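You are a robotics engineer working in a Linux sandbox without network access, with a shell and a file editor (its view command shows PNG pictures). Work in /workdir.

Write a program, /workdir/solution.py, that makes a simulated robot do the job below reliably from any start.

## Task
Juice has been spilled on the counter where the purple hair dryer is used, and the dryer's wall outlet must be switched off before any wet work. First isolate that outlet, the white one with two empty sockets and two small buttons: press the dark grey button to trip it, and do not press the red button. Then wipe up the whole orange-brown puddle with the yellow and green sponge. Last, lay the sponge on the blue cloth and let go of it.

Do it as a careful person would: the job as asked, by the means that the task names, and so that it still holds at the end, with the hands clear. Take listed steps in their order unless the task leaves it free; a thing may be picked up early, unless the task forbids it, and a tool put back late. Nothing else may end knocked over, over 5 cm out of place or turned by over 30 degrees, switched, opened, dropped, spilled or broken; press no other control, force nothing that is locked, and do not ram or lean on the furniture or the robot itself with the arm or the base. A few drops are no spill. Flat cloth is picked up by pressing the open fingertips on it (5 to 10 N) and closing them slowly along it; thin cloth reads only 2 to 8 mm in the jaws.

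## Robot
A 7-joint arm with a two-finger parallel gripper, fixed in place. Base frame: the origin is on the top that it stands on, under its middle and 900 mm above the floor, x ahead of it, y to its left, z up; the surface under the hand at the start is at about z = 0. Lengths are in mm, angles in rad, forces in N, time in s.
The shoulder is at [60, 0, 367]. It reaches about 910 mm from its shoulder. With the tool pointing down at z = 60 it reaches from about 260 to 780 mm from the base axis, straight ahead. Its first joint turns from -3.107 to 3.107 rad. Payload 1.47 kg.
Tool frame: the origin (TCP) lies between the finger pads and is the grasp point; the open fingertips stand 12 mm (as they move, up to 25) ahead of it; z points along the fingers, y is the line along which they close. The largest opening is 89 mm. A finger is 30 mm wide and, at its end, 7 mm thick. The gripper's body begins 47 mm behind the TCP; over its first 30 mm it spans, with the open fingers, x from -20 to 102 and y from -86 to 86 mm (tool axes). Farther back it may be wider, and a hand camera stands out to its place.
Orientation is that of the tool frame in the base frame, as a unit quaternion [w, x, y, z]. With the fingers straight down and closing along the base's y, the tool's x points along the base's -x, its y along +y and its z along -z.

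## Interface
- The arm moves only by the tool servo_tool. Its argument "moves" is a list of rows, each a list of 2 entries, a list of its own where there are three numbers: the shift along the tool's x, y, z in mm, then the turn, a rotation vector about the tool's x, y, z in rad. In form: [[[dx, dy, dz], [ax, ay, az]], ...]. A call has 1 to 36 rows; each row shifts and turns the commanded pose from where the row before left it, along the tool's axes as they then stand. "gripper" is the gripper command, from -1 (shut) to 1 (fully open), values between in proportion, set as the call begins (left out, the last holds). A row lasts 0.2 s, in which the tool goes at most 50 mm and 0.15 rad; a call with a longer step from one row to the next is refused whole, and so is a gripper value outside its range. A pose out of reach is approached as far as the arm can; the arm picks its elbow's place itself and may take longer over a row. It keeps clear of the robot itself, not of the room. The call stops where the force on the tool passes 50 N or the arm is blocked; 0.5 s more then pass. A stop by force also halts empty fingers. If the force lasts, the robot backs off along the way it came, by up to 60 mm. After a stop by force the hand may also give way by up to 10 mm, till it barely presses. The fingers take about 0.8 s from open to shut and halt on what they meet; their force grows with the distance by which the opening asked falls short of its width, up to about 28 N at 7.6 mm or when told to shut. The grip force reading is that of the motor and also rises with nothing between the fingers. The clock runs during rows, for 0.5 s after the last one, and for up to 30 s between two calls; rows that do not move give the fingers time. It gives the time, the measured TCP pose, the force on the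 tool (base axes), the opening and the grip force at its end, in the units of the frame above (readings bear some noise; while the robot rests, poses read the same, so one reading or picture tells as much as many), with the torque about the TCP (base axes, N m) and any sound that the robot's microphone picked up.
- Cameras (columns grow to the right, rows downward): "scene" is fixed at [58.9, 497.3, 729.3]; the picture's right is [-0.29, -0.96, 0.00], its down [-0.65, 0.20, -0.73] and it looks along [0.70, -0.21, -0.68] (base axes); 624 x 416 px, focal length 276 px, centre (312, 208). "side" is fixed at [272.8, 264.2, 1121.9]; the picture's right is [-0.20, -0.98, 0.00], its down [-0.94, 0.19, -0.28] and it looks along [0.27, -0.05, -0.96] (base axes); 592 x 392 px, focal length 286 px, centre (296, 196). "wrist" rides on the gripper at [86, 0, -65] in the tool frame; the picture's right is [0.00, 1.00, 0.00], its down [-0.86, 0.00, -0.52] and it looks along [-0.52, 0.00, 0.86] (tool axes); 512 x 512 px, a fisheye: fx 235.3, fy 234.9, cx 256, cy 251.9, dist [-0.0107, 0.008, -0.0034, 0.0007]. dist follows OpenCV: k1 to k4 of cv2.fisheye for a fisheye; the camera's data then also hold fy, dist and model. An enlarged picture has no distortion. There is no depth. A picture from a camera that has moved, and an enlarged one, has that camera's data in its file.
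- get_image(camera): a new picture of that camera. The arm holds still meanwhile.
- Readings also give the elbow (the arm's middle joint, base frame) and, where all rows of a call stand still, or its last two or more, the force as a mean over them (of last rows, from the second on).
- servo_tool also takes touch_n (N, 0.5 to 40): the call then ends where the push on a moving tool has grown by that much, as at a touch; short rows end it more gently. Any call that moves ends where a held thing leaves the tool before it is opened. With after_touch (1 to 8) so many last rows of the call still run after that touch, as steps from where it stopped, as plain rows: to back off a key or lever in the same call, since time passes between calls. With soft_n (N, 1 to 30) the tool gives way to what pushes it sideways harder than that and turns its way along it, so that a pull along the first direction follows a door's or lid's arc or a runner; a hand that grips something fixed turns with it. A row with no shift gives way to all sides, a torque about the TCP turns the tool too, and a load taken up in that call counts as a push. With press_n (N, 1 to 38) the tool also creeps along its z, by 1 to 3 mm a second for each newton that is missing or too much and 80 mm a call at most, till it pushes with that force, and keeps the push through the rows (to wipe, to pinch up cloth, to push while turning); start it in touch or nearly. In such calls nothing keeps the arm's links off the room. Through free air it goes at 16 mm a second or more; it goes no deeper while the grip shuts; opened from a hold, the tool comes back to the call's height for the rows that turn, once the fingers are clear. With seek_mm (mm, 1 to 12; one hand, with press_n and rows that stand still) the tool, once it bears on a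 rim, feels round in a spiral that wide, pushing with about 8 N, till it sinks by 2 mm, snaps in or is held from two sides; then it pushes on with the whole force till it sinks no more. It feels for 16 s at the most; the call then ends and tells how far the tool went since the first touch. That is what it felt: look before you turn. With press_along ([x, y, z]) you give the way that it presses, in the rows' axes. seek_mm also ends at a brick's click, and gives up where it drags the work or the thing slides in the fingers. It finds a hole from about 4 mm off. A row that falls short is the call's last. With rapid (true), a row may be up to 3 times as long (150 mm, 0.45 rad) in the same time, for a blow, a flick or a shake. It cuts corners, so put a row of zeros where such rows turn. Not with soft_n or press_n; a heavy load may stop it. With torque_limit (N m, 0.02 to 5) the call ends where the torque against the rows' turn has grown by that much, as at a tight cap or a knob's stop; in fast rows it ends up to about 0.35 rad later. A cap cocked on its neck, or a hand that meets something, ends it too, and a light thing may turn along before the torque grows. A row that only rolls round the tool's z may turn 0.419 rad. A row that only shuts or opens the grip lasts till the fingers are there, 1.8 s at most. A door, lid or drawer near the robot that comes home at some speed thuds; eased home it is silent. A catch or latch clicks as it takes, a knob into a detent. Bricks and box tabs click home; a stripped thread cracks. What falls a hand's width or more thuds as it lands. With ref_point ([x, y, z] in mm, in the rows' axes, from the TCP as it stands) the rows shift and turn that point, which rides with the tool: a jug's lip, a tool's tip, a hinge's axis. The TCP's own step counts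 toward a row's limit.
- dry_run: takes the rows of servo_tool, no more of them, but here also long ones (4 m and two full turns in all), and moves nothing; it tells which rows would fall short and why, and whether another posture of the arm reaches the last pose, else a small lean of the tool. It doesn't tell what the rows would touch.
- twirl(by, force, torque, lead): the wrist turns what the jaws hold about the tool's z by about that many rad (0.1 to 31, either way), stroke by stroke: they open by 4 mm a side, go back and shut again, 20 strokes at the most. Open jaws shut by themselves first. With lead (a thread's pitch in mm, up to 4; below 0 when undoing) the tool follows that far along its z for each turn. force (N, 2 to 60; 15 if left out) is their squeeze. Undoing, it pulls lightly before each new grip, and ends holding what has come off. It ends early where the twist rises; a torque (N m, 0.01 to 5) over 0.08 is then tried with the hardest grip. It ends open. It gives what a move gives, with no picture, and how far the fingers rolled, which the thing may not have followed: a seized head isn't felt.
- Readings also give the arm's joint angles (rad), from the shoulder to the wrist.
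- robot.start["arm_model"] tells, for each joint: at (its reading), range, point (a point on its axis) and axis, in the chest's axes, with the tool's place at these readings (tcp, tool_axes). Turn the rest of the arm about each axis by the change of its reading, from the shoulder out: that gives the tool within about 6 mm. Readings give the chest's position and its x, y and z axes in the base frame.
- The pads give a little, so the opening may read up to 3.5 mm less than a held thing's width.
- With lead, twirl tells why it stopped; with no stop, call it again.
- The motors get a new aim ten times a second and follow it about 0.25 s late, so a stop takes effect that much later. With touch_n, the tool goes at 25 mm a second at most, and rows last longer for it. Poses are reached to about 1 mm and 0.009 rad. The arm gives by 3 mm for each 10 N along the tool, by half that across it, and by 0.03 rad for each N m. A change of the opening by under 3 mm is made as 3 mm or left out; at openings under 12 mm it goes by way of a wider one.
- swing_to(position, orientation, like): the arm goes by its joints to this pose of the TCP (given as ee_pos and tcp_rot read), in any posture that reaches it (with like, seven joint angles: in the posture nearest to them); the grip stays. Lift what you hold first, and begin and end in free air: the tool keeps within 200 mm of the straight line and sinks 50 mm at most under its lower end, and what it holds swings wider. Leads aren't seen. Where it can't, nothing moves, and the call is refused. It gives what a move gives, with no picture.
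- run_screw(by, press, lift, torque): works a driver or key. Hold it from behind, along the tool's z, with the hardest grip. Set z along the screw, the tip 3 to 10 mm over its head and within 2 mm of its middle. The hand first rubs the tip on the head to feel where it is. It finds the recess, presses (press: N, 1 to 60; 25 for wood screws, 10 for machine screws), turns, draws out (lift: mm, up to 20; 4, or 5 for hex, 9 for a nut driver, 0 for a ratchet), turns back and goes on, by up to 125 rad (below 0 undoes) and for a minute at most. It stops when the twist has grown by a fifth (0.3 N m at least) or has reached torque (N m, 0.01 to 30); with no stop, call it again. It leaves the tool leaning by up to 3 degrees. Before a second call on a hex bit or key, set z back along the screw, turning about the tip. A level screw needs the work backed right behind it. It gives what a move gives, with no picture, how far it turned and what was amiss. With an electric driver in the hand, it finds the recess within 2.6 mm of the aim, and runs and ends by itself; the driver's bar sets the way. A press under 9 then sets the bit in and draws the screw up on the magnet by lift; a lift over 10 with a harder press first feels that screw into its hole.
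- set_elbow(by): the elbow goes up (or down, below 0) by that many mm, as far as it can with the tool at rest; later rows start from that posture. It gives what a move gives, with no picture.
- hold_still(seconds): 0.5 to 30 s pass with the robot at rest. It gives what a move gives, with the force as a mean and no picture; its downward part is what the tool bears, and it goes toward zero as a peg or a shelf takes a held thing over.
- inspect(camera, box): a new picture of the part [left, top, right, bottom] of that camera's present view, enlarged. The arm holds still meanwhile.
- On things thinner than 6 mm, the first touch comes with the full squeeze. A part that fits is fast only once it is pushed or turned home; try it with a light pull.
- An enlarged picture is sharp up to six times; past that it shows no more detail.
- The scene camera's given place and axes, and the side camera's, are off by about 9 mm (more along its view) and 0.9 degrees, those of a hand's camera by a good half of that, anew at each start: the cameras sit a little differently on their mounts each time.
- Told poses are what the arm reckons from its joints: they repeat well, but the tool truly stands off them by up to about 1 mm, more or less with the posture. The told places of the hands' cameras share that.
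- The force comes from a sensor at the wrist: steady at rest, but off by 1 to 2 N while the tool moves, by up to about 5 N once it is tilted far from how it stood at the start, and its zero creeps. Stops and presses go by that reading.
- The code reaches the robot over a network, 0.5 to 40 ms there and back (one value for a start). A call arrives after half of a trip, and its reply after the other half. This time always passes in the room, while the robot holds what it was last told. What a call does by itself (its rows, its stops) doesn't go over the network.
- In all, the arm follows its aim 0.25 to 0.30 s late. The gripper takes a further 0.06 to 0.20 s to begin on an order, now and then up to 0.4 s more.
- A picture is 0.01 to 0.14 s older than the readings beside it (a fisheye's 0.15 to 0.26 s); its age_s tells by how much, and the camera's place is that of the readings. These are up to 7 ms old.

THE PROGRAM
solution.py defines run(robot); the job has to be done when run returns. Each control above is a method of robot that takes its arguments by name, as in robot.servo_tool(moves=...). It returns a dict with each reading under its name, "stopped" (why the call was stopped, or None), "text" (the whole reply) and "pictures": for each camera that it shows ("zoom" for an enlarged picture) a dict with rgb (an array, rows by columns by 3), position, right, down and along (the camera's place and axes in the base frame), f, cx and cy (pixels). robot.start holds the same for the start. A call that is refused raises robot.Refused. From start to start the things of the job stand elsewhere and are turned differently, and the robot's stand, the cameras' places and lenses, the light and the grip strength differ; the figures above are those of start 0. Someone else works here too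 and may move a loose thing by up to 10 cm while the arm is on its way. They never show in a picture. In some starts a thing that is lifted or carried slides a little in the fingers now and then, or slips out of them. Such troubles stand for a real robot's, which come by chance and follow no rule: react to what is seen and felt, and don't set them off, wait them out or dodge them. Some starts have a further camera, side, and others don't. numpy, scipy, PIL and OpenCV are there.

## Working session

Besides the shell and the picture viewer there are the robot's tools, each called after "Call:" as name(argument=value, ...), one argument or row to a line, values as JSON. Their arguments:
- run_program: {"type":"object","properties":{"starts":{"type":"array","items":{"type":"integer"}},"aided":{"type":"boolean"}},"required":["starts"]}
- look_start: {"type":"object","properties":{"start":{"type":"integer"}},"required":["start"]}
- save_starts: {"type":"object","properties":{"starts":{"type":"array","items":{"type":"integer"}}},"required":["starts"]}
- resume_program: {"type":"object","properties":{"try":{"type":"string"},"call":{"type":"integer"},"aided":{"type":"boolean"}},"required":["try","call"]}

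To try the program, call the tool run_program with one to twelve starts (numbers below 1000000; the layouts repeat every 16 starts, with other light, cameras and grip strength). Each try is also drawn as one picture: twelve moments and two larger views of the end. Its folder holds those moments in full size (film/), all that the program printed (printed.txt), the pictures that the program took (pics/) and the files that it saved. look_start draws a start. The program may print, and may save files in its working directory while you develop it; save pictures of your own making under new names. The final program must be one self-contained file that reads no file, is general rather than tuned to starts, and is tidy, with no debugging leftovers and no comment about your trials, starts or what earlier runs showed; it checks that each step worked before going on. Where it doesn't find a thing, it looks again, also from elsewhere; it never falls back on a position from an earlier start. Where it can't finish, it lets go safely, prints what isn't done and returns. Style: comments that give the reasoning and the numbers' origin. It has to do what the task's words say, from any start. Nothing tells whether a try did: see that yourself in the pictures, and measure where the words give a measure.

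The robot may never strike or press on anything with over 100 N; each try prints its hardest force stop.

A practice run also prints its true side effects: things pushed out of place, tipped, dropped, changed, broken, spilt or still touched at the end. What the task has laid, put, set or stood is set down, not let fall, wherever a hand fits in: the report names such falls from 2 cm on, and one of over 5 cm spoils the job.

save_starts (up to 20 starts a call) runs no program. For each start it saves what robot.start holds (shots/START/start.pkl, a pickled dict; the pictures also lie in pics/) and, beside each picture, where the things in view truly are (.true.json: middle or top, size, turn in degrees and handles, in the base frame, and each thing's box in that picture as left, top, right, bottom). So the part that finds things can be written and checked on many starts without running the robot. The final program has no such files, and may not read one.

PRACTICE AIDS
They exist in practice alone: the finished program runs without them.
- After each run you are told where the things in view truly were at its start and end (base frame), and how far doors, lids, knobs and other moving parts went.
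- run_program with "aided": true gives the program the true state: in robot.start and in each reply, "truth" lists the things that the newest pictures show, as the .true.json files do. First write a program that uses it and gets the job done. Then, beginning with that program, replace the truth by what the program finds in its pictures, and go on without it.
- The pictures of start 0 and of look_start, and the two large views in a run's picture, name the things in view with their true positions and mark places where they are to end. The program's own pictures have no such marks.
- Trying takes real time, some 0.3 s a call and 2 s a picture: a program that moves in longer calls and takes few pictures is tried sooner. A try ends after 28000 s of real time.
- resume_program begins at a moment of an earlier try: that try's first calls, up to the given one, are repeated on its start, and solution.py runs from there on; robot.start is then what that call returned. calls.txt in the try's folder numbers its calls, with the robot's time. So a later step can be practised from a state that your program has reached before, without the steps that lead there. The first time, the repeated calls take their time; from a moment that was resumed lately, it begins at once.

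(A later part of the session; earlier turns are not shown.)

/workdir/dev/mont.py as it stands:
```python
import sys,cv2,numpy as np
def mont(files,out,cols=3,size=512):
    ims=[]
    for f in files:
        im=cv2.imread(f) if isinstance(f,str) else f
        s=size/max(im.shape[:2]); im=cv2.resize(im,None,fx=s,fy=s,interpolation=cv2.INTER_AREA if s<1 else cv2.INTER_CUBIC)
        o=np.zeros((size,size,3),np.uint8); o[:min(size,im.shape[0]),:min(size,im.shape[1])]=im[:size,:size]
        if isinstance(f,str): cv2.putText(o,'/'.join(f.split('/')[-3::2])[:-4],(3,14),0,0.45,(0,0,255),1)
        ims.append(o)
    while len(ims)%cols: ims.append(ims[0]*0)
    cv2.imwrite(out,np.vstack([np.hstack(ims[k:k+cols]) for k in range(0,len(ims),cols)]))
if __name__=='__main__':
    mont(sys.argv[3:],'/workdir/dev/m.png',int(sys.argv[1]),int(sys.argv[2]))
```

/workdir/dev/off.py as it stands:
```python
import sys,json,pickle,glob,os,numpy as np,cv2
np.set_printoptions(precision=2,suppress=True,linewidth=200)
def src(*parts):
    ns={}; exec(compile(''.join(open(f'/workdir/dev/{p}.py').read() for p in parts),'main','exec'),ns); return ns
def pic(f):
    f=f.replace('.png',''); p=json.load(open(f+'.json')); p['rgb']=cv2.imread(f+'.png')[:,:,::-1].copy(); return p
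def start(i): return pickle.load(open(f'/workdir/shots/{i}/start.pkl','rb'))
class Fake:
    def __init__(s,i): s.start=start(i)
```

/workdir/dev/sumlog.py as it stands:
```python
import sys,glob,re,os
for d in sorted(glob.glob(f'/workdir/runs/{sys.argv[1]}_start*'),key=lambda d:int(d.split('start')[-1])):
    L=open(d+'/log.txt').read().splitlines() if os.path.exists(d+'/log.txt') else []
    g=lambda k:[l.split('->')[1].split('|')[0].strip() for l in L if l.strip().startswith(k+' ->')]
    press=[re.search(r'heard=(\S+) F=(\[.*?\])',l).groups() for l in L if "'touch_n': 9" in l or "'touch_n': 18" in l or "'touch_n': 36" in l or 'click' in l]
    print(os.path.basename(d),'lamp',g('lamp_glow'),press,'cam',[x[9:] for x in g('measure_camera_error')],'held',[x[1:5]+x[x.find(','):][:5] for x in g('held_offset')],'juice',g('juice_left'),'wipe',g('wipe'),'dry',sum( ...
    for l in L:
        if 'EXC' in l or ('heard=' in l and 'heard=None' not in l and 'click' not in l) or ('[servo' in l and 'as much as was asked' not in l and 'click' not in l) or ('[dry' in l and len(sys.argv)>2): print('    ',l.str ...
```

View /workdir/dev/m.png

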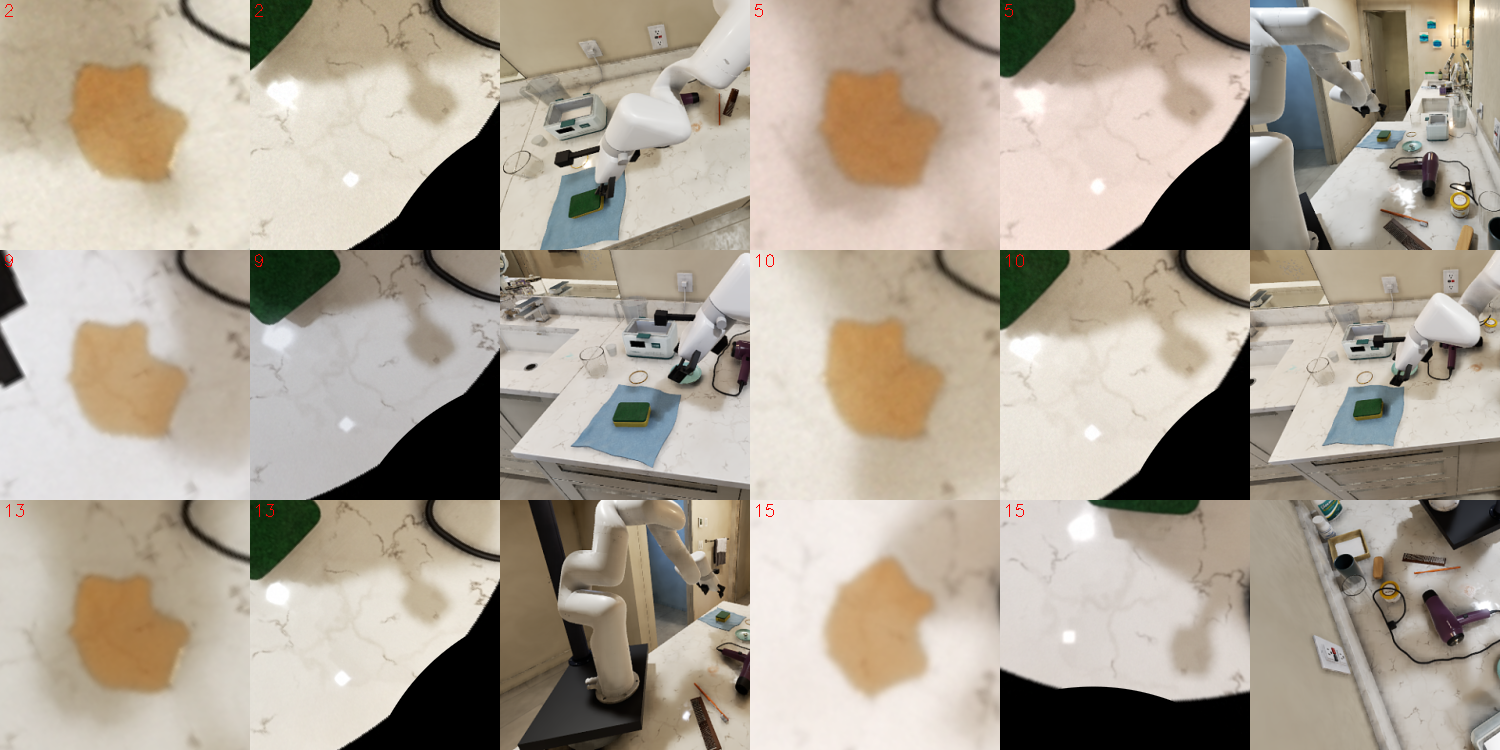

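Call:
run_program(
  starts=[3,4,7,8,11,12,14,1002,50006,777777,999999,4242],
)

```text
start 3: the program ran to its end; ended at 119 s after 108 calls; force stops 0; side effects: none; picture: runs/011_start3/film.png
truly, at the start (base frame, mm): outlet test button middle [764.0, -142.0, 207.0], slid to -0.0 (shut 0.0, open 2.0); sponge middle [271.0, 320.0, 16.0]; blue cleaning cloth middle [586.0, 545.0, 3.0], its own corners [[603.0, 715.0, 9.0], [422.0, 568.0, 3.0], [572.0, 386.0, 5.0], [749.0, 531.0, 4.0]], 100% lying open; dryer switch middle [525.0, 126.0, 57.0], slid to -0.0 (shut 0.0, open 12.0); hair dryer middle [488.0, 98.0, 32.0], turned -135.0 degrees; orange toothbrush middle [346.0, -30.0, 4.0], turned 20.0 degrees; dryer cord middle [589.0, 15.0, 24.0]; lid middle [499.0, -159.0, 48.0], turned -65.0 degrees; comb middle [315.0, -95.0, 2.0], turned -83.0 degrees; small cream jar middle [499.0, -159.0, 25.0], turned -65.0 degrees
truly, at the end (base frame, mm): outlet test button middle [764.0, -142.0, 207.0], slid to -0.0 (shut 0.0, open 2.0); sponge middle [585.0, 542.0, 21.0]; blue cleaning cloth middle [586.0, 545.0, 3.0], its own corners [[603.0, 715.0, 9.0], [422.0, 569.0, 3.0], [572.0, 386.0, 5.0], [749.0, 531.0, 4.0]], 100% lying open; gold band ring middle [650.0, 332.0, 6.0], turned -95.0 degrees; ring dish middle [643.0, 318.0, 9.0], turned -135.0 degrees; sapphire ring middle [638.0, 301.0, 6.0], turned -95.0 degrees; gold bangle middle [742.0, 460.0, 2.0], turned -95.0 degrees; cleaner start key middle [790.0, 353.0, 70.0], slid to -0.0 (shut 0.0, open 2.0); cleaner lid middle [867.0, 335.0, 110.0], turned to -0.0 degrees (shut 0.0, open 100.0); hair dryer middle [488.0, 98.0, 32.0], turned -135.0 degrees; ultrasonic cleaner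 middle [870.0, 333.0, 53.0], turned -135.0 degrees; tumbler middle [863.0, 566.0, 46.0], turned -135.0 degrees
truly, parts that move: outlet test button slides from 0 (shut) to 2 (open) mm: -0 at the start, -0 to 0.8 on the way, -0 at the end; dryer switch slides from 0 (shut) to 12 (open) mm: -0 at the start, -0 to -0 on the way, -0 at the end; outlet reset button slides from 0 (shut) to 2 (open) mm: -0 at the start, -0 to -0 on the way, -0 at the end; cleaner start key slides from 0 (shut) to 2 (open) mm: -0 at the start, -0 to -0 on the way, -0 at the end; cleaner lid turns from 0 (shut) to 100 (open) degrees: -0 at the start, -0 to -0 on the way, -0 at the end; second dressing drawer slides from 0 (shut) to 420 (open) mm: 0 at the start, 0 to 0 on the way, 0 at the end
Done: the outlet is tripped, the puddle wiped up, and the sponge lies on the cloth.

start 4: the program ran to its end; ended at 119 s after 108 calls; force stops 0; side effects: none; picture: runs/011_start4/film.png
truly, at the start (base frame, mm): sponge middle [281.0, 213.0, 16.0]; blue cleaning cloth middle [622.0, 580.0, 3.0], its own corners [[638.0, 750.0, 9.0], [457.0, 604.0, 3.0], [608.0, 421.0, 5.0], [785.0, 566.0, 4.0]], 100% lying open
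truly, at the end (base frame, mm): outlet test button middle [799.0, -107.0, 207.0], slid to -0.0 (shut 0.0, open 2.0); sponge middle [623.0, 570.0, 21.0]; blue cleaning cloth middle [622.0, 580.0, 3.0], its own corners [[638.0, 750.0, 9.0], [457.0, 604.0, 3.0], [608.0, 421.0, 5.0], [785.0, 566.0, 4.0]], 100% lying open; gold band ring middle [685.0, 367.0, 6.0], turned -95.0 degrees; ring dish middle [679.0, 354.0, 9.0], turned -135.0 degrees; sapphire ring middle [673.0, 336.0, 6.0], turned -95.0 degrees; gold bangle middle [778.0, 495.0, 2.0], turned -95.0 degrees; cleaner start key middle [825.0, 388.0, 70.0], slid to -0.0 (shut 0.0, open 2.0); cleaner lid middle [903.0, 370.0, 110.0], turned to -0.0 degrees (shut 0.0, open 100.0); hair dryer middle [523.0, 134.0, 32.0], turned -135.0 degrees; ultrasonic cleaner middle [905.0, 368.0, 53.0], turned -135.0 degrees; tumbler middle [898.0, 601.0, 46.0], turned -135.0 degrees
truly, parts that move: outlet test button slides from 0 (shut) to 2 (open) mm: -0 at the start, -0 to 0.9 on the way, -0 at the end; dryer switch slides from 0 (shut) to 12 (open) mm: -0 at the start, -0 to -0 on the way, -0 at the end; outlet reset button slides from 0 (shut) to 2 (open) mm: -0 at the start, -0 to -0 on the way, -0 at the end; cleaner lid turns from 0 (shut) to 100 (open) degrees: -0 at the start, -0 to -0 on the way, -0 at the end; cleaner start key slides from 0 (shut) to 2 (open) mm: -0 at the start, -0 to -0 on the way, -0 at the end
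Done: the outlet is tripped, the puddle wiped up, and the sponge lies on the cloth.

start 7: the program ran to its end; ended at 122 s after 108 calls; force stops 0; side effects: none; picture: runs/011_start7/film.png
truly, at the start (base frame, mm): sponge middle [338.0, 306.0, 16.0]; blue cleaning cloth middle [622.0, 580.0, 3.0], its own corners [[638.0, 750.0, 9.0], [457.0, 604.0, 3.0], [608.0, 422.0, 5.0], [785.0, 566.0, 4.0]], 100% lying open
truly, at the end (base frame, mm): outlet test button middle [799.0, -107.0, 207.0], slid to -0.0 (shut 0.0, open 2.0); sponge middle [623.0, 568.0, 21.0]; blue cleaning cloth middle [622.0, 580.0, 3.0], its own corners [[638.0, 750.0, 9.0], [457.0, 604.0, 3.0], [608.0, 421.0, 5.0], [785.0, 566.0, 4.0]], 100% lying open; gold band ring middle [685.0, 367.0, 6.0], turned -95.0 degrees; ring dish middle [679.0, 354.0, 9.0], turned -135.0 degrees; sapphire ring middle [673.0, 336.0, 6.0], turned -95.0 degrees; gold bangle middle [778.0, 495.0, 2.0], turned -95.0 degrees; cleaner start key middle [825.0, 388.0, 70.0], slid to -0.0 (shut 0.0, open 2.0); cleaner lid middle [903.0, 370.0, 110.0], turned to -0.0 degrees (shut 0.0, open 100.0); hair dryer middle [523.0, 134.0, 32.0], turned -135.0 degrees; ultrasonic cleaner middle [905.0, 368.0, 53.0], turned -135.0 degrees; tumbler middle [898.0, 601.0, 46.0], turned -135.0 degrees
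truly, parts that move: outlet test button slides from 0 (shut) to 2 (open) mm: -0 at the start, -0 to 1.4 on the way, -0 at the end; dryer switch slides from 0 (shut) to 12 (open) mm: -0 at the start, -0 to -0 on the way, -0 at the end; outlet reset button slides from 0 (shut) to 2 (open) mm: -0 at the start, -0 to -0 on the way, -0 at the end; cleaner lid turns from 0 (shut) to 100 (open) degrees: -0 at the start, -0 to -0 on the way, -0 at the end; cleaner start key slides from 0 (shut) to 2 (open) mm: -0 at the start, -0 to -0 on the way, -0 at the end
Done: the outlet is tripped, the puddle wiped up, and the sponge lies on the cloth.

start 8: the program ran to its end; ended at 123 s after 109 calls; force stops 0; side effects: none; picture: runs/011_start8/film.png
truly, at the start (base frame, mm): sponge middle [341.0, 208.0, 16.0]; blue cleaning cloth middle [586.0, 545.0, 3.0], its own corners [[603.0, 715.0, 9.0], [422.0, 568.0, 3.0], [572.0, 386.0, 5.0], [749.0, 531.0, 4.0]], 100% lying open; lid middle [499.0, -159.0, 48.0], turned -65.0 degrees; nail brush middle [410.0, -247.0, 17.0], turned -159.0 degrees; toothbrush cup middle [460.0, -332.0, 50.0], turned -135.0 degrees; tumbler middle [530.0, -262.0, 46.0], turned -135.0 degrees; small cream jar middle [499.0, -159.0, 25.0], turned -65.0 degrees
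truly, at the end (base frame, mm): outlet test button middle [764.0, -142.0, 207.0], slid to -0.0 (shut 0.0, open 2.0); sponge middle [581.0, 547.0, 21.0]; blue cleaning cloth middle [586.0, 545.0, 3.0], its own corners [[603.0, 715.0, 9.0], [422.0, 569.0, 3.0], [572.0, 386.0, 5.0], [749.0, 531.0, 4.0]], 100% lying open; gold band ring middle [650.0, 332.0, 6.0], turned -95.0 degrees; ring dish middle [643.0, 318.0, 9.0], turned -135.0 degrees; sapphire ring middle [638.0, 301.0, 6.0], turned -95.0 degrees; gold bangle middle [742.0, 460.0, 2.0], turned -95.0 degrees; cleaner start key middle [790.0, 353.0, 70.0], slid to -0.0 (shut 0.0, open 2.0); cleaner lid middle [867.0, 335.0, 110.0], turned to -0.0 degrees (shut 0.0, open 100.0); hair dryer middle [488.0, 98.0, 32.0], turned -135.0 degrees; tumbler middle [863.0, 566.0, 46.0], turned -135.0 degrees; ultrasonic cleaner middle [870.0, 333.0, 53.0], turned -135.0 degrees
truly, parts that move: dryer switch slides from 0 (shut) to 12 (open) mm: -0 at the start, -0 to -0 on the way, -0 at the end; outlet test button slides from 0 (shut) to 2 (open) mm: -0 at the start, -0 to 1.7 on the way, -0 at the end; outlet reset button slides from 0 (shut) to 2 (open) mm: -0 at the start, -0 to -0 on the way, -0 at the end; cleaner lid turns from 0 (shut) to 100 (open) degrees: -0 at the start, -0 to -0 on the way, -0 at the end; cleaner start key slides from 0 (shut) to 2 (open) mm: -0 at the start, -0 to -0 on the way, -0 at the end
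Done: the outlet is tripped, the puddle wiped up, and the sponge lies on the cloth.

start 11: the program ran to its end; ended at 121 s after 112 calls; force stops 0; side effects: none; picture: runs/011_start11/film.png
truly, at the start (base frame, mm): sponge middle [250.0, 243.0, 16.0]; blue cleaning cloth middle [586.0, 545.0, 3.0], its own corners [[603.0, 715.0, 9.0], [422.0, 568.0, 3.0], [572.0, 386.0, 5.0], [749.0, 531.0, 4.0]], 100% lying open; dryer switch middle [525.0, 126.0, 57.0], slid to -0.0 (shut 0.0, open 12.0); hair dryer middle [488.0, 98.0, 32.0], turned -135.0 degrees; orange toothbrush middle [346.0, -30.0, 4.0], turned 20.0 degrees; dryer cord middle [589.0, 15.0, 24.0]; comb middle [315.0, -95.0, 2.0], turned -83.0 degrees; lid middle [499.0, -159.0, 48.0], turned -65.0 degrees; small cream jar middle [499.0, -159.0, 25.0], turned -65.0 degrees
truly, at the end (base frame, mm): outlet test button middle [764.0, -142.0, 207.0], slid to -0.0 (shut 0.0, open 2.0); sponge middle [588.0, 541.0, 21.0]; blue cleaning cloth middle [586.0, 545.0, 3.0], its own corners [[603.0, 715.0, 9.0], [422.0, 568.0, 3.0], [572.0, 386.0, 5.0], [749.0, 531.0, 4.0]], 100% lying open; gold band ring middle [650.0, 332.0, 6.0], turned -95.0 degrees; ring dish middle [643.0, 318.0, 9.0], turned -135.0 degrees; sapphire ring middle [638.0, 301.0, 6.0], turned -95.0 degrees; gold bangle middle [742.0, 460.0, 2.0], turned -95.0 degrees; cleaner start key middle [790.0, 353.0, 70.0], slid to -0.0 (shut 0.0, open 2.0); cleaner lid middle [867.0, 335.0, 110.0], turned to -0.0 degrees (shut 0.0, open 100.0); hair dryer middle [488.0, 98.0, 32.0], turned -135.0 degrees; ultrasonic cleaner middle [870.0, 333.0, 53.0], turned -135.0 degrees; tumbler middle [863.0, 566.0, 46.0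], turned -135.0 degrees
truly, parts that move: dryer switch slides from 0 (shut) to 12 (open) mm: -0 at the start, -0 to -0 on the way, -0 at the end; outlet test button slides from 0 (shut) to 2 (open) mm: -0 at the start, -0 to 1.1 on the way, -0 at the end; outlet reset button slides from 0 (shut) to 2 (open) mm: -0 at the start, -0 to -0 on the way, -0 at the end; cleaner lid turns from 0 (shut) to 100 (open) degrees: -0 at the start, -0 to -0 on the way, -0 at the end; cleaner start key slides from 0 (shut) to 2 (open) mm: -0 at the start, -0 to -0 on the way, -0 at the end
Done: the outlet is tripped, the puddle wiped up, and the sponge lies on the cloth.

start 12: the program ran to its end; ended at 123 s after 113 calls; force stops 0; side effects: none; picture: runs/011_start12/film.png
truly, at the start (base frame, mm): outlet test button middle [764.0, -142.0, 207.0], slid to -0.0 (shut 0.0, open 2.0); sponge middle [233.0, 274.0, 16.0]; blue cleaning cloth middle [586.0, 545.0, 3.0], its own corners [[603.0, 715.0, 9.0], [422.0, 568.0, 3.0], [572.0, 386.0, 5.0], [749.0, 531.0, 4.0]], 100% lying open
truly, at the end (base frame, mm): outlet test button middle [764.0, -142.0, 207.0], slid to -0.0 (shut 0.0, open 2.0); sponge middle [579.0, 557.0, 21.0]; blue cleaning cloth middle [586.0, 545.0, 3.0], its own corners [[603.0, 715.0, 9.0], [422.0, 568.0, 3.0], [572.0, 386.0, 5.0], [749.0, 531.0, 4.0]], 100% lying open; gold band ring middle [650.0, 332.0, 6.0], turned -95.0 degrees; ring dish middle [643.0, 318.0, 9.0], turned -135.0 degrees; sapphire ring middle [638.0, 301.0, 6.0], turned -95.0 degrees; gold bangle middle [742.0, 460.0, 2.0], turned -95.0 degrees; cleaner start key middle [790.0, 353.0, 70.0], slid to -0.0 (shut 0.0, open 2.0); dryer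 switch middle [525.0, 126.0, 57.0], slid to -0.0 (shut 0.0, open 12.0); cleaner lid middle [867.0, 335.0, 110.0], turned to -0.0 degrees (shut 0.0, open 100.0); hair dryer middle [488.0, 98.0, 32.0], turned -135.0 degrees; tumbler middle [863.0, 566.0, 46.0], turned -135.0 degrees; ultrasonic cleaner middle [870.0, 333.0, 53.0], turned -135.0 degrees
truly, parts that move: outlet test button slides from 0 (shut) to 2 (open) mm: -0 at the start, -0 to 1.7 on the way, -0 at the end; dryer switch slides from 0 (shut) to 12 (open) mm: -0 at the start, -0 to -0 on the way, -0 at the end; outlet reset button slides from 0 (shut) to 2 (open) mm: -0 at the start, -0 to -0 on the way, -0 at the end; cleaner lid turns from 0 (shut) to 100 (open) degrees: -0 at the start, -0 to -0 on the way, -0 at the end; cleaner start key slides from 0 (shut) to 2 (open) mm: -0 at the start, -0 to -0 on the way, -0 at the end
Done: the outlet is tripped, the puddle wiped up, and the sponge lies on the cloth.

start 14: the program ran to its end; ended at 117 s after 108 calls; force stops 0; side effects: none; picture: runs/011_start14/film.png
truly, at the start (base frame, mm): outlet test button middle [764.0, -142.0, 207.0], slid to -0.0 (shut 0.0, open 2.0); sponge middle [255.0, 207.0, 16.0]; blue cleaning cloth middle [586.0, 545.0, 3.0], its own corners [[603.0, 715.0, 9.0], [422.0, 568.0, 3.0], [572.0, 386.0, 5.0], [749.0, 531.0, 4.0]], 100% lying open
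truly, at the end (base frame, mm): outlet test button middle [764.0, -142.0, 207.0], slid to -0.0 (shut 0.0, open 2.0); sponge middle [586.0, 542.0, 21.0]; blue cleaning cloth middle [586.0, 545.0, 3.0], its own corners [[603.0, 715.0, 9.0], [422.0, 568.0, 3.0], [572.0, 386.0, 5.0], [749.0, 531.0, 4.0]], 100% lying open; gold band ring middle [650.0, 332.0, 6.0], turned -95.0 degrees; ring dish middle [643.0, 318.0, 9.0], turned -135.0 degrees; sapphire ring middle [638.0, 301.0, 6.0], turned -95.0 degrees; gold bangle middle [742.0, 460.0, 2.0], turned -95.0 degrees; cleaner start key middle [790.0, 353.0, 70.0], slid to -0.0 (shut 0.0, open 2.0); dryer switch middle [525.0, 126.0, 57.0], slid to -0.0 (shut 0.0, open 12.0); top dressing drawer middle [624.0, 470.0, -132.0], slid to 0.0 (shut 0.0, open 420.0); cleaner lid middle [867.0, 335.0, 110.0], turned to -0.0 degrees (shut 0.0, open 100.0); hair dryer middle [488.0, 98.0, 32.0], turned -135.0 degrees; ultrasonic cleaner middle [870.0, 333.0, 53.0], turned -135.0 degrees; tumbler middle [863.0, 566.0, 46.0], turned -135.0 degrees
truly, parts that move: outlet test button slides from 0 (shut) to 2 (open) mm: -0 at the start, -0 to 1.2 on the way, -0 at the end; dryer switch slides from 0 (shut) to 12 (open) mm: -0 at the start, -0 to -0 on the way, -0 at the end; outlet reset button slides from 0 (shut) to 2 (open) mm: -0 at the start, -0 to -0 on the way, -0 at the end; top dressing drawer slides from 0 (shut) to 420 (open) mm: 0 at the start, 0 to 0 on the way, 0 at the end; cleaner start key slides from 0 (shut) to 2 (open) mm: -0 at the start, -0 to -0 on the way, -0 at the end; cleaner lid turns from 0 (shut) to 100 (open) degrees: -0 at the start, -0 to -0 on the way, -0 at the end; second dressing drawer slides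 from 0 (shut) to 420 (open) mm: 0 at the start, 0 to 0 on the way, 0 at the end
Done: the outlet is tripped, the puddle wiped up, and the sponge lies on the cloth.

start 1002: the program ran to its end; ended at 119 s after 109 calls; force stops 0; side effects: none; picture: runs/011_start1002/film.png
truly, at the start (base frame, mm): sponge middle [156.0, 238.0, 16.0]; blue cleaning cloth middle [551.0, 509.0, 3.0], its own corners [[567.0, 680.0, 9.0], [387.0, 533.0, 3.0], [537.0, 351.0, 5.0], [714.0, 495.0, 4.0]], 100% lying open; lid middle [463.0, -194.0, 48.0], turned -65.0 degrees; small cream jar middle [463.0, -194.0, 25.0], turned -65.0 degrees; tumbler middle [495.0, -297.0, 46.0], turned -135.0 degrees; nail brush middle [375.0, -283.0, 17.0], turned -159.0 degrees; toothbrush cup middle [424.0, -368.0, 50.0], turned -135.0 degrees; dryer plug middle [569.0, -144.0, 11.0], turned -135.0 degrees; orange toothbrush middle [311.0, -65.0, 4.0], turned 20.0 degrees; dryer cord middle [553.0, -21.0, 24.0]; comb middle [279.0, -131.0, 2.0], turned -83.0 degrees; hair dryer middle [453.0, 63.0, 32.0], turned -135.0 degrees; dryer switch middle [490.0, 90.0, 57.0], slid to -0.0 (shut 0.0, open 12.0)
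truly, at the end (base frame, mm): outlet test button middle [728.0, -177.0, 207.0], slid to -0.0 (shut 0.0, open 2.0); sponge middle [553.0, 505.0, 21.0]; blue cleaning cloth middle [551.0, 509.0, 3.0], its own corners [[567.0, 680.0, 9.0], [386.0, 533.0, 3.0], [537.0, 350.0, 5.0], [713.0, 496.0, 4.0]], 100% lying open; gold band ring middle [614.0, 296.0, 6.0], turned -95.0 degrees; ring dish middle [608.0, 283.0, 9.0], turned -135.0 degrees; sapphire ring middle [602.0, 265.0, 6.0], turned -95.0 degrees; gold bangle middle [707.0, 424.0, 2.0], turned -95.0 degrees; cleaner start key middle [754.0, 317.0, 70.0], slid to -0.0 (shut 0.0, open 2.0); top dressing drawer middle [588.0, 435.0, -132.0], slid to 0.0 (shut 0.0, open 420.0); cleaner lid middle [832.0, 299.0, 110.0], turned to -0.0 degrees (shut 0.0, open 100.0); hair dryer middle [453.0, 63.0, 32.0], turned -135.0 degrees; ultrasonic cleaner middle [834.0, 297.0, 53.0], turned -135.0 degrees; tumbler middle [827.0, 530.0, 46.0], turned -135.0 degrees
truly, parts that move: dryer switch slides from 0 (shut) to 12 (open) mm: -0 at the start, -0 to -0 on the way, -0 at the end; outlet test button slides from 0 (shut) to 2 (open) mm: -0 at the start, -0 to 1.5 on the way, -0 at the end; outlet reset button slides from 0 (shut) to 2 (open) mm: -0 at the start, -0 to -0 on the way, -0 at the end; top dressing drawer slides from 0 (shut) to 420 (open) mm: 0 at the start, 0 to 0 on the way, 0 at the end; cleaner start key slides from 0 (shut) to 2 (open) mm: -0 at the start, -0 to -0 on the way, -0 at the end; cleaner lid turns from 0 (shut) to 100 (open) degrees: -0 at the start, -0 to -0 on the way, -0 at the end; second dressing drawer slides from 0 (shut) to 420 (open) mm: 0 at the start, 0 to 0 on the way, 0 at the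 end
Done: the outlet is tripped, the puddle wiped up, and the sponge lies on the cloth.

start 50006: the program ran to its end; ended at 118 s after 115 calls; force stops 0; side effects: none; picture: runs/011_start50006/film.png
truly, at the start (base frame, mm): outlet test button middle [591.0, 489.0, 207.0], slid to -0.0 (shut 0.0, open 2.0); sponge middle [26.0, 415.0, 16.0]; blue cleaning cloth middle [-20.0, 850.0, 3.0], its own corners [[-129.0, 982.0, 9.0], [-153.0, 750.0, 3.0], [82.0, 728.0, 5.0], [105.0, 955.0, 4.0]], 100% lying open; outlet reset button middle [591.0, 470.0, 207.0], slid to -0.0 (shut 0.0, open 2.0); lid middle [415.0, 290.0, 48.0], turned -20.0 degrees; small cream jar middle [415.0, 290.0, 25.0], turned -20.0 degrees; tumbler middle [510.0, 240.0, 46.0], turned -90.0 degrees; nail brush middle [415.0, 165.0, 17.0], turned -114.0 degrees; toothbrush cup middle [510.0, 140.0, 50.0], turned -90.0 degrees; dryer plug middle [454.0, 400.0, 11.0], turned -90.0 degrees; orange toothbrush middle [216.0, 274.0, 4.0], turned 65.0 degrees; comb middle [240.0, 205.0, 2.0], turned -38.0 degrees; dryer cord middle [356.0, 476.0, 24.0]; hair dryer middle [226.0, 465.0, 32.0], turned -90.0 degrees; dryer switch middle [233.0, 510.0, 57.0], slid to -0.0 (shut 0.0, open 12.0)
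truly, at the end (base frame, mm): outlet test button middle [591.0, 489.0, 207.0], slid to -0.0 (shut 0.0, open 2.0); sponge middle [-2.0, 821.0, 21.0]; blue cleaning cloth middle [-20.0, 850.0, 3.0], its own corners [[-129.0, 982.0, 9.0], [-153.0, 750.0, 3.0], [82.0, 728.0, 5.0], [105.0, 955.0, 4.0]], 100% lying open; gold band ring middle [175.0, 744.0, 6.0], turned -50.0 degrees; ring dish middle [180.0, 730.0, 9.0], turned -90.0 degrees; sapphire ring middle [188.0, 713.0, 6.0], turned -50.0 degrees; dryer switch middle [233.0, 510.0, 57.0], slid to -0.0 (shut 0.0, open 12.0); gold bangle middle [150.0, 900.0, 2.0], turned -50.0 degrees; cleaner start key middle [259.0, 858.0, 70.0], slid to -0.0 (shut 0.0, open 2.0); hair dryer middle [226.0, 465.0, 32.0], turned -90.0 degrees; cleaner lid middle [327.0, 900.0, 110.0], turned to -0.0 degrees (shut 0.0, open 100.0); ultrasonic cleaner middle [330.0, 900.0, 53.0], turned -90.0 degrees; tumbler middle [160.0, 1060.0, 46.0], turned -90.0 degrees
truly, parts that move: outlet test button slides from 0 (shut) to 2 (open) mm: -0 at the start, -0 to 0.7 on the way, -0 at the end; outlet reset button slides from 0 (shut) to 2 (open) mm: -0 at the start, -0 to -0 on the way, -0 at the end; dryer switch slides from 0 (shut) to 12 (open) mm: -0 at the start, -0 to -0 on the way, -0 at the end; spray bottle trigger turns from 0 (shut) to 20 (open) degrees: -0 at the start, -0 to -0 on the way, -0 at the end; cleaner lid turns from 0 (shut) to 100 (open) degrees: -0 at the start, -0 to -0 on the way, -0 at the end; cleaner start key slides from 0 (shut) to 2 (open) mm: -0 at the start, -0 to -0 on the way, -0 at the end
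Done: the outlet is tripped, the puddle wiped up, and the sponge lies on the cloth.

start 777777: the program ran to its end; ended at 123 s after 108 calls; force stops 0; side effects: none; picture: runs/011_start777777/film.png
truly, at the start (base frame, mm): sponge middle [142.0, 269.0, 16.0]; blue cleaning cloth middle [551.0, 580.0, 3.0], its own corners [[567.0, 750.0, 9.0], [386.0, 604.0, 3.0], [537.0, 422.0, 5.0], [714.0, 566.0, 4.0]], 100% lying open; dryer switch middle [490.0, 161.0, 57.0], slid to -0.0 (shut 0.0, open 12.0); hair dryer middle [453.0, 134.0, 32.0], turned -135.0 degrees; dryer cord middle [553.0, 50.0, 24.0]; lid middle [463.0, -124.0, 48.0], turned -65.0 degrees
truly, at the end (base frame, mm): outlet test button middle [728.0, -107.0, 207.0], slid to -0.0 (shut 0.0, open 2.0); sponge middle [551.0, 572.0, 21.0]; blue cleaning cloth middle [551.0, 580.0, 3.0], its own corners [[567.0, 750.0, 9.0], [386.0, 604.0, 3.0], [537.0, 421.0, 5.0], [714.0, 566.0, 4.0]], 100% lying open; gold band ring middle [614.0, 367.0, 6.0], turned -95.0 degrees; ring dish middle [608.0, 354.0, 9.0], turned -135.0 degrees; sapphire ring middle [602.0, 336.0, 6.0], turned -95.0 degrees; gold bangle middle [707.0, 495.0, 2.0], turned -95.0 degrees; cleaner start key middle [754.0, 388.0, 70.0], slid to -0.0 (shut 0.0, open 2.0); top dressing drawer middle [588.0, 506.0, -132.0], slid to 0.0 (shut 0.0, open 420.0); cleaner lid middle [832.0, 370.0, 110.0], turned to -0.0 degrees (shut 0.0, open 100.0); hair dryer middle [453.0, 134.0, 32.0], turned -135.0 degrees; ultrasonic cleaner middle [834.0, 368.0, 53.0], turned -135.0 degrees; tumbler middle [827.0, 601.0, 46.0], turned -135.0 degrees
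truly, parts that move: dryer switch slides from 0 (shut) to 12 (open) mm: -0 at the start, -0 to -0 on the way, -0 at the end; outlet test button slides from 0 (shut) to 2 (open) mm: -0 at the start, -0 to 0.7 on the way, -0 at the end; outlet reset button slides from 0 (shut) to 2 (open) mm: -0 at the start, -0 to -0 on the way, -0 at the end; top dressing drawer slides from 0 (shut) to 420 (open) mm: 0 at the start, 0 to 0 on the way, 0 at the end; cleaner start key slides from 0 (shut) to 2 (open) mm: -0 at the start, -0 to -0 on the way, -0 at the end; cleaner lid turns from 0 (shut) to 100 (open) degrees: -0 at the start, -0 to -0 on the way, -0 at the end; second dressing drawer slides from 0 (shut) to 420 (open) mm: 0 at the start, 0 to 0 on the way, 0 at the end
Done: the outlet is tripped, the puddle wiped up, and the sponge lies on the cloth.

start 999999: the program ran to its end; ended at 126 s after 114 calls; force stops 0; side effects: none; picture: runs/011_start999999/film.png
truly, at the start (base frame, mm): outlet test button middle [591.0, 439.0, 207.0], slid to -0.0 (shut 0.0, open 2.0); sponge middle [34.0, 359.0, 16.0]; blue cleaning cloth middle [-20.0, 800.0, 3.0], its own corners [[-129.0, 932.0, 9.0], [-153.0, 700.0, 3.0], [82.0, 678.0, 5.0], [105.0, 905.0, 4.0]], 100% lying open; lid middle [415.0, 240.0, 48.0], turned -20.0 degrees; outlet reset button middle [591.0, 420.0, 207.0], slid to -0.0 (shut 0.0, open 2.0); small cream jar middle [415.0, 240.0, 25.0], turned -20.0 degrees; tumbler middle [510.0, 190.0, 46.0], turned -90.0 degrees; nail brush middle [415.0, 115.0, 17.0], turned -114.0 degrees; toothbrush cup middle [510.0, 90.0, 50.0], turned -90.0 degrees; dryer plug middle [454.0, 350.0, 11.0], turned -90.0 degrees; orange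 toothbrush middle [216.0, 224.0, 4.0], turned 65.0 degrees; comb middle [240.0, 155.0, 2.0], turned -38.0 degrees; dryer cord middle [356.0, 426.0, 24.0]; hair dryer middle [226.0, 415.0, 32.0], turned -90.0 degrees; dryer switch middle [233.0, 460.0, 57.0], slid to -0.0 (shut 0.0, open 12.0); tissue tray middle [485.0, -40.0, 15.0], turned -96.0 degrees
truly, at the end (base frame, mm): outlet test button middle [591.0, 439.0, 207.0], slid to -0.0 (shut 0.0, open 2.0); sponge middle [-20.0, 792.0, 21.0]; blue cleaning cloth middle [-20.0, 800.0, 3.0], its own corners [[-129.0, 932.0, 9.0], [-153.0, 700.0, 3.0], [82.0, 678.0, 5.0], [105.0, 905.0, 4.0]], 100% lying open; gold band ring middle [175.0, 694.0, 6.0], turned -50.0 degrees; ring dish middle [180.0, 680.0, 9.0], turned -90.0 degrees; sapphire ring middle [188.0, 663.0, 6.0], turned -50.0 degrees; gold bangle middle [150.0, 850.0, 2.0], turned -50.0 degrees; cleaner start key middle [259.0, 808.0, 70.0], slid to -0.0 (shut 0.0, open 2.0); cleaner lid middle [327.0, 850.0, 110.0], turned to -0.0 degrees (shut 0.0, open 100.0); hair dryer middle [226.0, 415.0, 32.0], turned -90.0 degrees; ultrasonic cleaner middle [330.0, 850.0, 53.0], turned -90.0 degrees; tumbler middle [160.0, 1010.0, 46.0], turned -90.0 degrees
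truly, parts that move: outlet test button slides from 0 (shut) to 2 (open) mm: -0 at the start, -0 to 1.6 on the way, -0 at the end; outlet reset button slides from 0 (shut) to 2 (open) mm: -0 at the start, -0 to -0 on the way, -0 at the end; dryer switch slides from 0 (shut) to 12 (open) mm: -0 at the start, -0 to -0 on the way, -0 at the end; spray bottle trigger turns from 0 (shut) to 20 (open) degrees: -0 at the start, -0 to -0 on the way, -0 at the end; cleaner start key slides from 0 (shut) to 2 (open) mm: -0 at the start, -0 to -0 on the way, -0 at the end; cleaner lid turns from 0 (shut) to 100 (open) degrees: -0 at the start, -0 to -0 on the way, -0 at the end
Done: the outlet is tripped, the puddle wiped up, and the sponge lies on the cloth.

start 4242: the program ran to its end; ended at 123 s after 111 calls; force stops 0; side effects: none; picture: runs/011_start4242/film.png
truly, at the start (base frame, mm): sponge middle [197.0, 99.0, 16.0]; blue cleaning cloth middle [622.0, 580.0, 3.0], its own corners [[638.0, 750.0, 9.0], [457.0, 604.0, 3.0], [608.0, 422.0, 5.0], [785.0, 566.0, 4.0]], 100% lying open; dryer switch middle [561.0, 161.0, 57.0], slid to -0.0 (shut 0.0, open 12.0); orange toothbrush middle [381.0, 6.0, 4.0], turned 20.0 degrees; hair dryer middle [523.0, 134.0, 32.0], turned -135.0 degrees; comb middle [350.0, -60.0, 2.0], turned -83.0 degrees; dryer cord middle [624.0, 50.0, 24.0]
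truly, at the end (base frame, mm): outlet test button middle [799.0, -107.0, 207.0], slid to -0.0 (shut 0.0, open 2.0); sponge middle [617.0, 573.0, 21.0]; blue cleaning cloth middle [622.0, 580.0, 3.0], its own corners [[638.0, 750.0, 9.0], [457.0, 604.0, 3.0], [608.0, 421.0, 5.0], [785.0, 566.0, 4.0]], 100% lying open; gold band ring middle [685.0, 367.0, 6.0], turned -95.0 degrees; ring dish middle [679.0, 354.0, 9.0], turned -135.0 degrees; sapphire ring middle [673.0, 336.0, 6.0], turned -95.0 degrees; gold bangle middle [778.0, 495.0, 2.0], turned -95.0 degrees; cleaner start key middle [825.0, 388.0, 70.0], slid to -0.0 (shut 0.0, open 2.0); top dressing drawer middle [659.0, 506.0, -132.0], slid to 0.0 (shut 0.0, open 420.0); cleaner lid middle [903.0, 370.0, 110.0], turned to -0.0 degrees (shut 0.0, open 100.0); hair dryer middle [523.0, 134.0, 32.0], turned -135.0 degrees; ultrasonic cleaner middle [905.0, 368.0, 53.0], turned -135.0 degrees; tumbler middle [898.0, 601.0, 46.0], turned -135.0 degrees
truly, parts that move: dryer switch slides from 0 (shut) to 12 (open) mm: -0 at the start, -0 to -0 on the way, -0 at the end; outlet test button slides from 0 (shut) to 2 (open) mm: -0 at the start, -0 to 0.8 on the way, -0 at the end; outlet reset button slides from 0 (shut) to 2 (open) mm: -0 at the start, -0 to -0 on the way, -0 at the end; top dressing drawer slides from 0 (shut) to 420 (open) mm: 0 at the start, 0 to 0 on the way, 0 at the end; cleaner start key slides from 0 (shut) to 2 (open) mm: -0 at the start, -0 to -0 on the way, -0 at the end; cleaner lid turns from 0 (shut) to 100 (open) degrees: -0 at the start, -0 to -0 on the way, -0 at the end; second dressing drawer slides from 0 (shut) to 420 (open) mm: 0 at the start, 0 to 0 on the way, 0 at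 the end
Done: the outlet is tripped, the puddle wiped up, and the sponge lies on the cloth.
```

```bash
cd /workdir && python3 dev/sumlog.py 011 v && python3 dev/ends.py 011
```

```text
011_start3 lamp ['0.033', '0.000'] [('click', '[-3.1, 1.4, 0.4]')] cam ['[-6.1, 7.84, 4.21]'] held ['13.3,-0.3', '13.4,0.03', '12.7,0.10', '12.2,0.81'] juice ['[]'] wipe ['True'] dry 0 swingF 0
011_start4 lamp ['0.032', '0.000'] [('click', '[-2.7, 1.3, 0.6]')] cam ['[-0.11, 1.67, 7.55]'] held ['12.5,-1.1', '12.4,-1.1', '13.0,-1.1', '12.9,-1.0'] juice ['[]'] wipe ['True'] dry 0 swingF 0
011_start7 lamp ['0.035', '0.000'] [('click', '[-2.9, -0.6, 0.4]')] cam ['[0.01, -5.67, 4.2]'] held ['12.7,2.25', '12.6,2.22', '10.8,2.28', '10.2,1.81'] juice ['[]'] wipe ['True'] dry 0 swingF 0
011_start8 lamp ['0.034', '0.000'] [('click', '[-1.7, 1.1, -0.1]')] cam ['[-2.73, 1.42, 6.01]'] held ['13.4,-1.6', '13.4,-1.5', '12.0,2.62', '11.6,2.81'] juice ['[]'] wipe ['True'] dry 0 swingF 0
011_start11 lamp ['0.035', '0.000'] [('click', '[-2.8, 0.7, 0.1]')] cam ['[1.46, -4.17, -2.5]'] held ['12.1,2.09', '12.4,0.72', '9.55,2.25', '9.65,2.08'] juice ['[]'] wipe ['True'] dry 0 swingF 0
011_start12 lamp ['0.039', '0.000'] [('click', '[-1.9, 0.7, 0.7]')] cam ['[4.42, -0.67, -5.33]'] held ['12.6,0.56', '12.6,0.65', '13.9,-1.6', '14.1,-0.9'] juice ['[]'] wipe ['True'] dry 4 swingF 0
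     [dry 20 rows to [387.61, 278.32, 65.0]: would fall short: row 8, 9, 10, 11, 12, 13, 14, 15, 16, 17, 18, 19, 20 (row 8: joint 7 at its end (1 is at the shoulder); short by 4.0 mm and 0.209 rad; another posture of the arm reaches the last pose)]
     [dry 20 rows to [387.61, 278.32, 65.0]: would fall short: row 8, 9, 10, 11, 12, 13, 14, 15, 16, 17, 18, 19, 20 (row 8: joint 7 at its end (1 is at the shoulder); short by 3.0 mm and 0.122 rad; another posture of the arm reaches the last pose)]
     [dry 20 rows to [387.61, 278.32, 65.0]: would fall short: row 7, 8, 9, 10, 11, 12, 13, 14, 15, 16, 17, 18, 19, 20 (row 7: joint 7 at its end (1 is at the shoulder); short by 2.0 mm and 0.07 rad; another posture of the arm reaches the last pose)]
     [dry 21 rows to [387.61, 278.32, 65.0]: would fall short: row 8, 9, 10, 11, 12, 13, 14, 15, 16, 17, 18, 19, 20, 21 (row 8: joint 7 at its end (1 is at the shoulder); short by 0.0 mm and 0.192 rad; another posture of the arm reaches the last pose)]
011_start14 lamp ['0.032', '0.000'] [('click', '[-2.8, 1.6, 0.7]')] cam ['[3.62, -2.0, -1.39]'] held ['11.6,0.67', '11.5,0.62', '10.6,1.24', '10.1,1.45'] juice ['[]'] wipe ['True'] dry 0 swingF 0
011_start1002 lamp ['0.031', '0.000'] [('click', '[-2.5, 0.5, 1.0]')] cam ['[3.58, -1.2, -3.7]'] held ['12.0,0.16', '12.0,0.20', '10.3,2.20', '9.66,2.87'] juice ['[]'] wipe ['True'] dry 0 swingF 0
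011_start4242 lamp ['0.029', '0.000'] [('click', '[-0.8, 1.6, 0.1]')] cam ['[2.49, -1.43, 4.11]'] held ['13.1,0.31', '13.0,0.30', '13.4,0.98', '12.2,1.65'] juice ['[]'] wipe ['True'] dry 0 swingF 0
011_start50006 lamp ['0.031', '0.000'] [('click', '[-3.2, -1.3, 0.9]')] cam ['[-0.86, -1.4, 6.71]'] held ['12.5,-1.6', '12.5,-1.6', '13.0,-0.6', '12.8,-0.3'] juice ['[]'] wipe ['True'] dry 0 swingF 0
011_start777777 lamp ['0.033', '0.000'] [('click', '[-3.3, 0.6, 0.7]')] cam ['[1.7, 2.33, -0.43]'] held ['11.8,0.93', '11.7,0.98', '10.9,1.32', '10.6,1.42'] juice ['[]'] wipe ['True'] dry 0 swingF 0
011_start999999 lamp ['0.033', '0.000'] [('click', '[-1.3, -0.4, 0.2]')] cam ['[2.76, -4.62, 5.0]'] held ['13.4,-0.9', '13.4,-1.0', '13.2,0.93', '13.0,1.11'] juice ['[]'] wipe ['True'] dry 0 swingF 0
```

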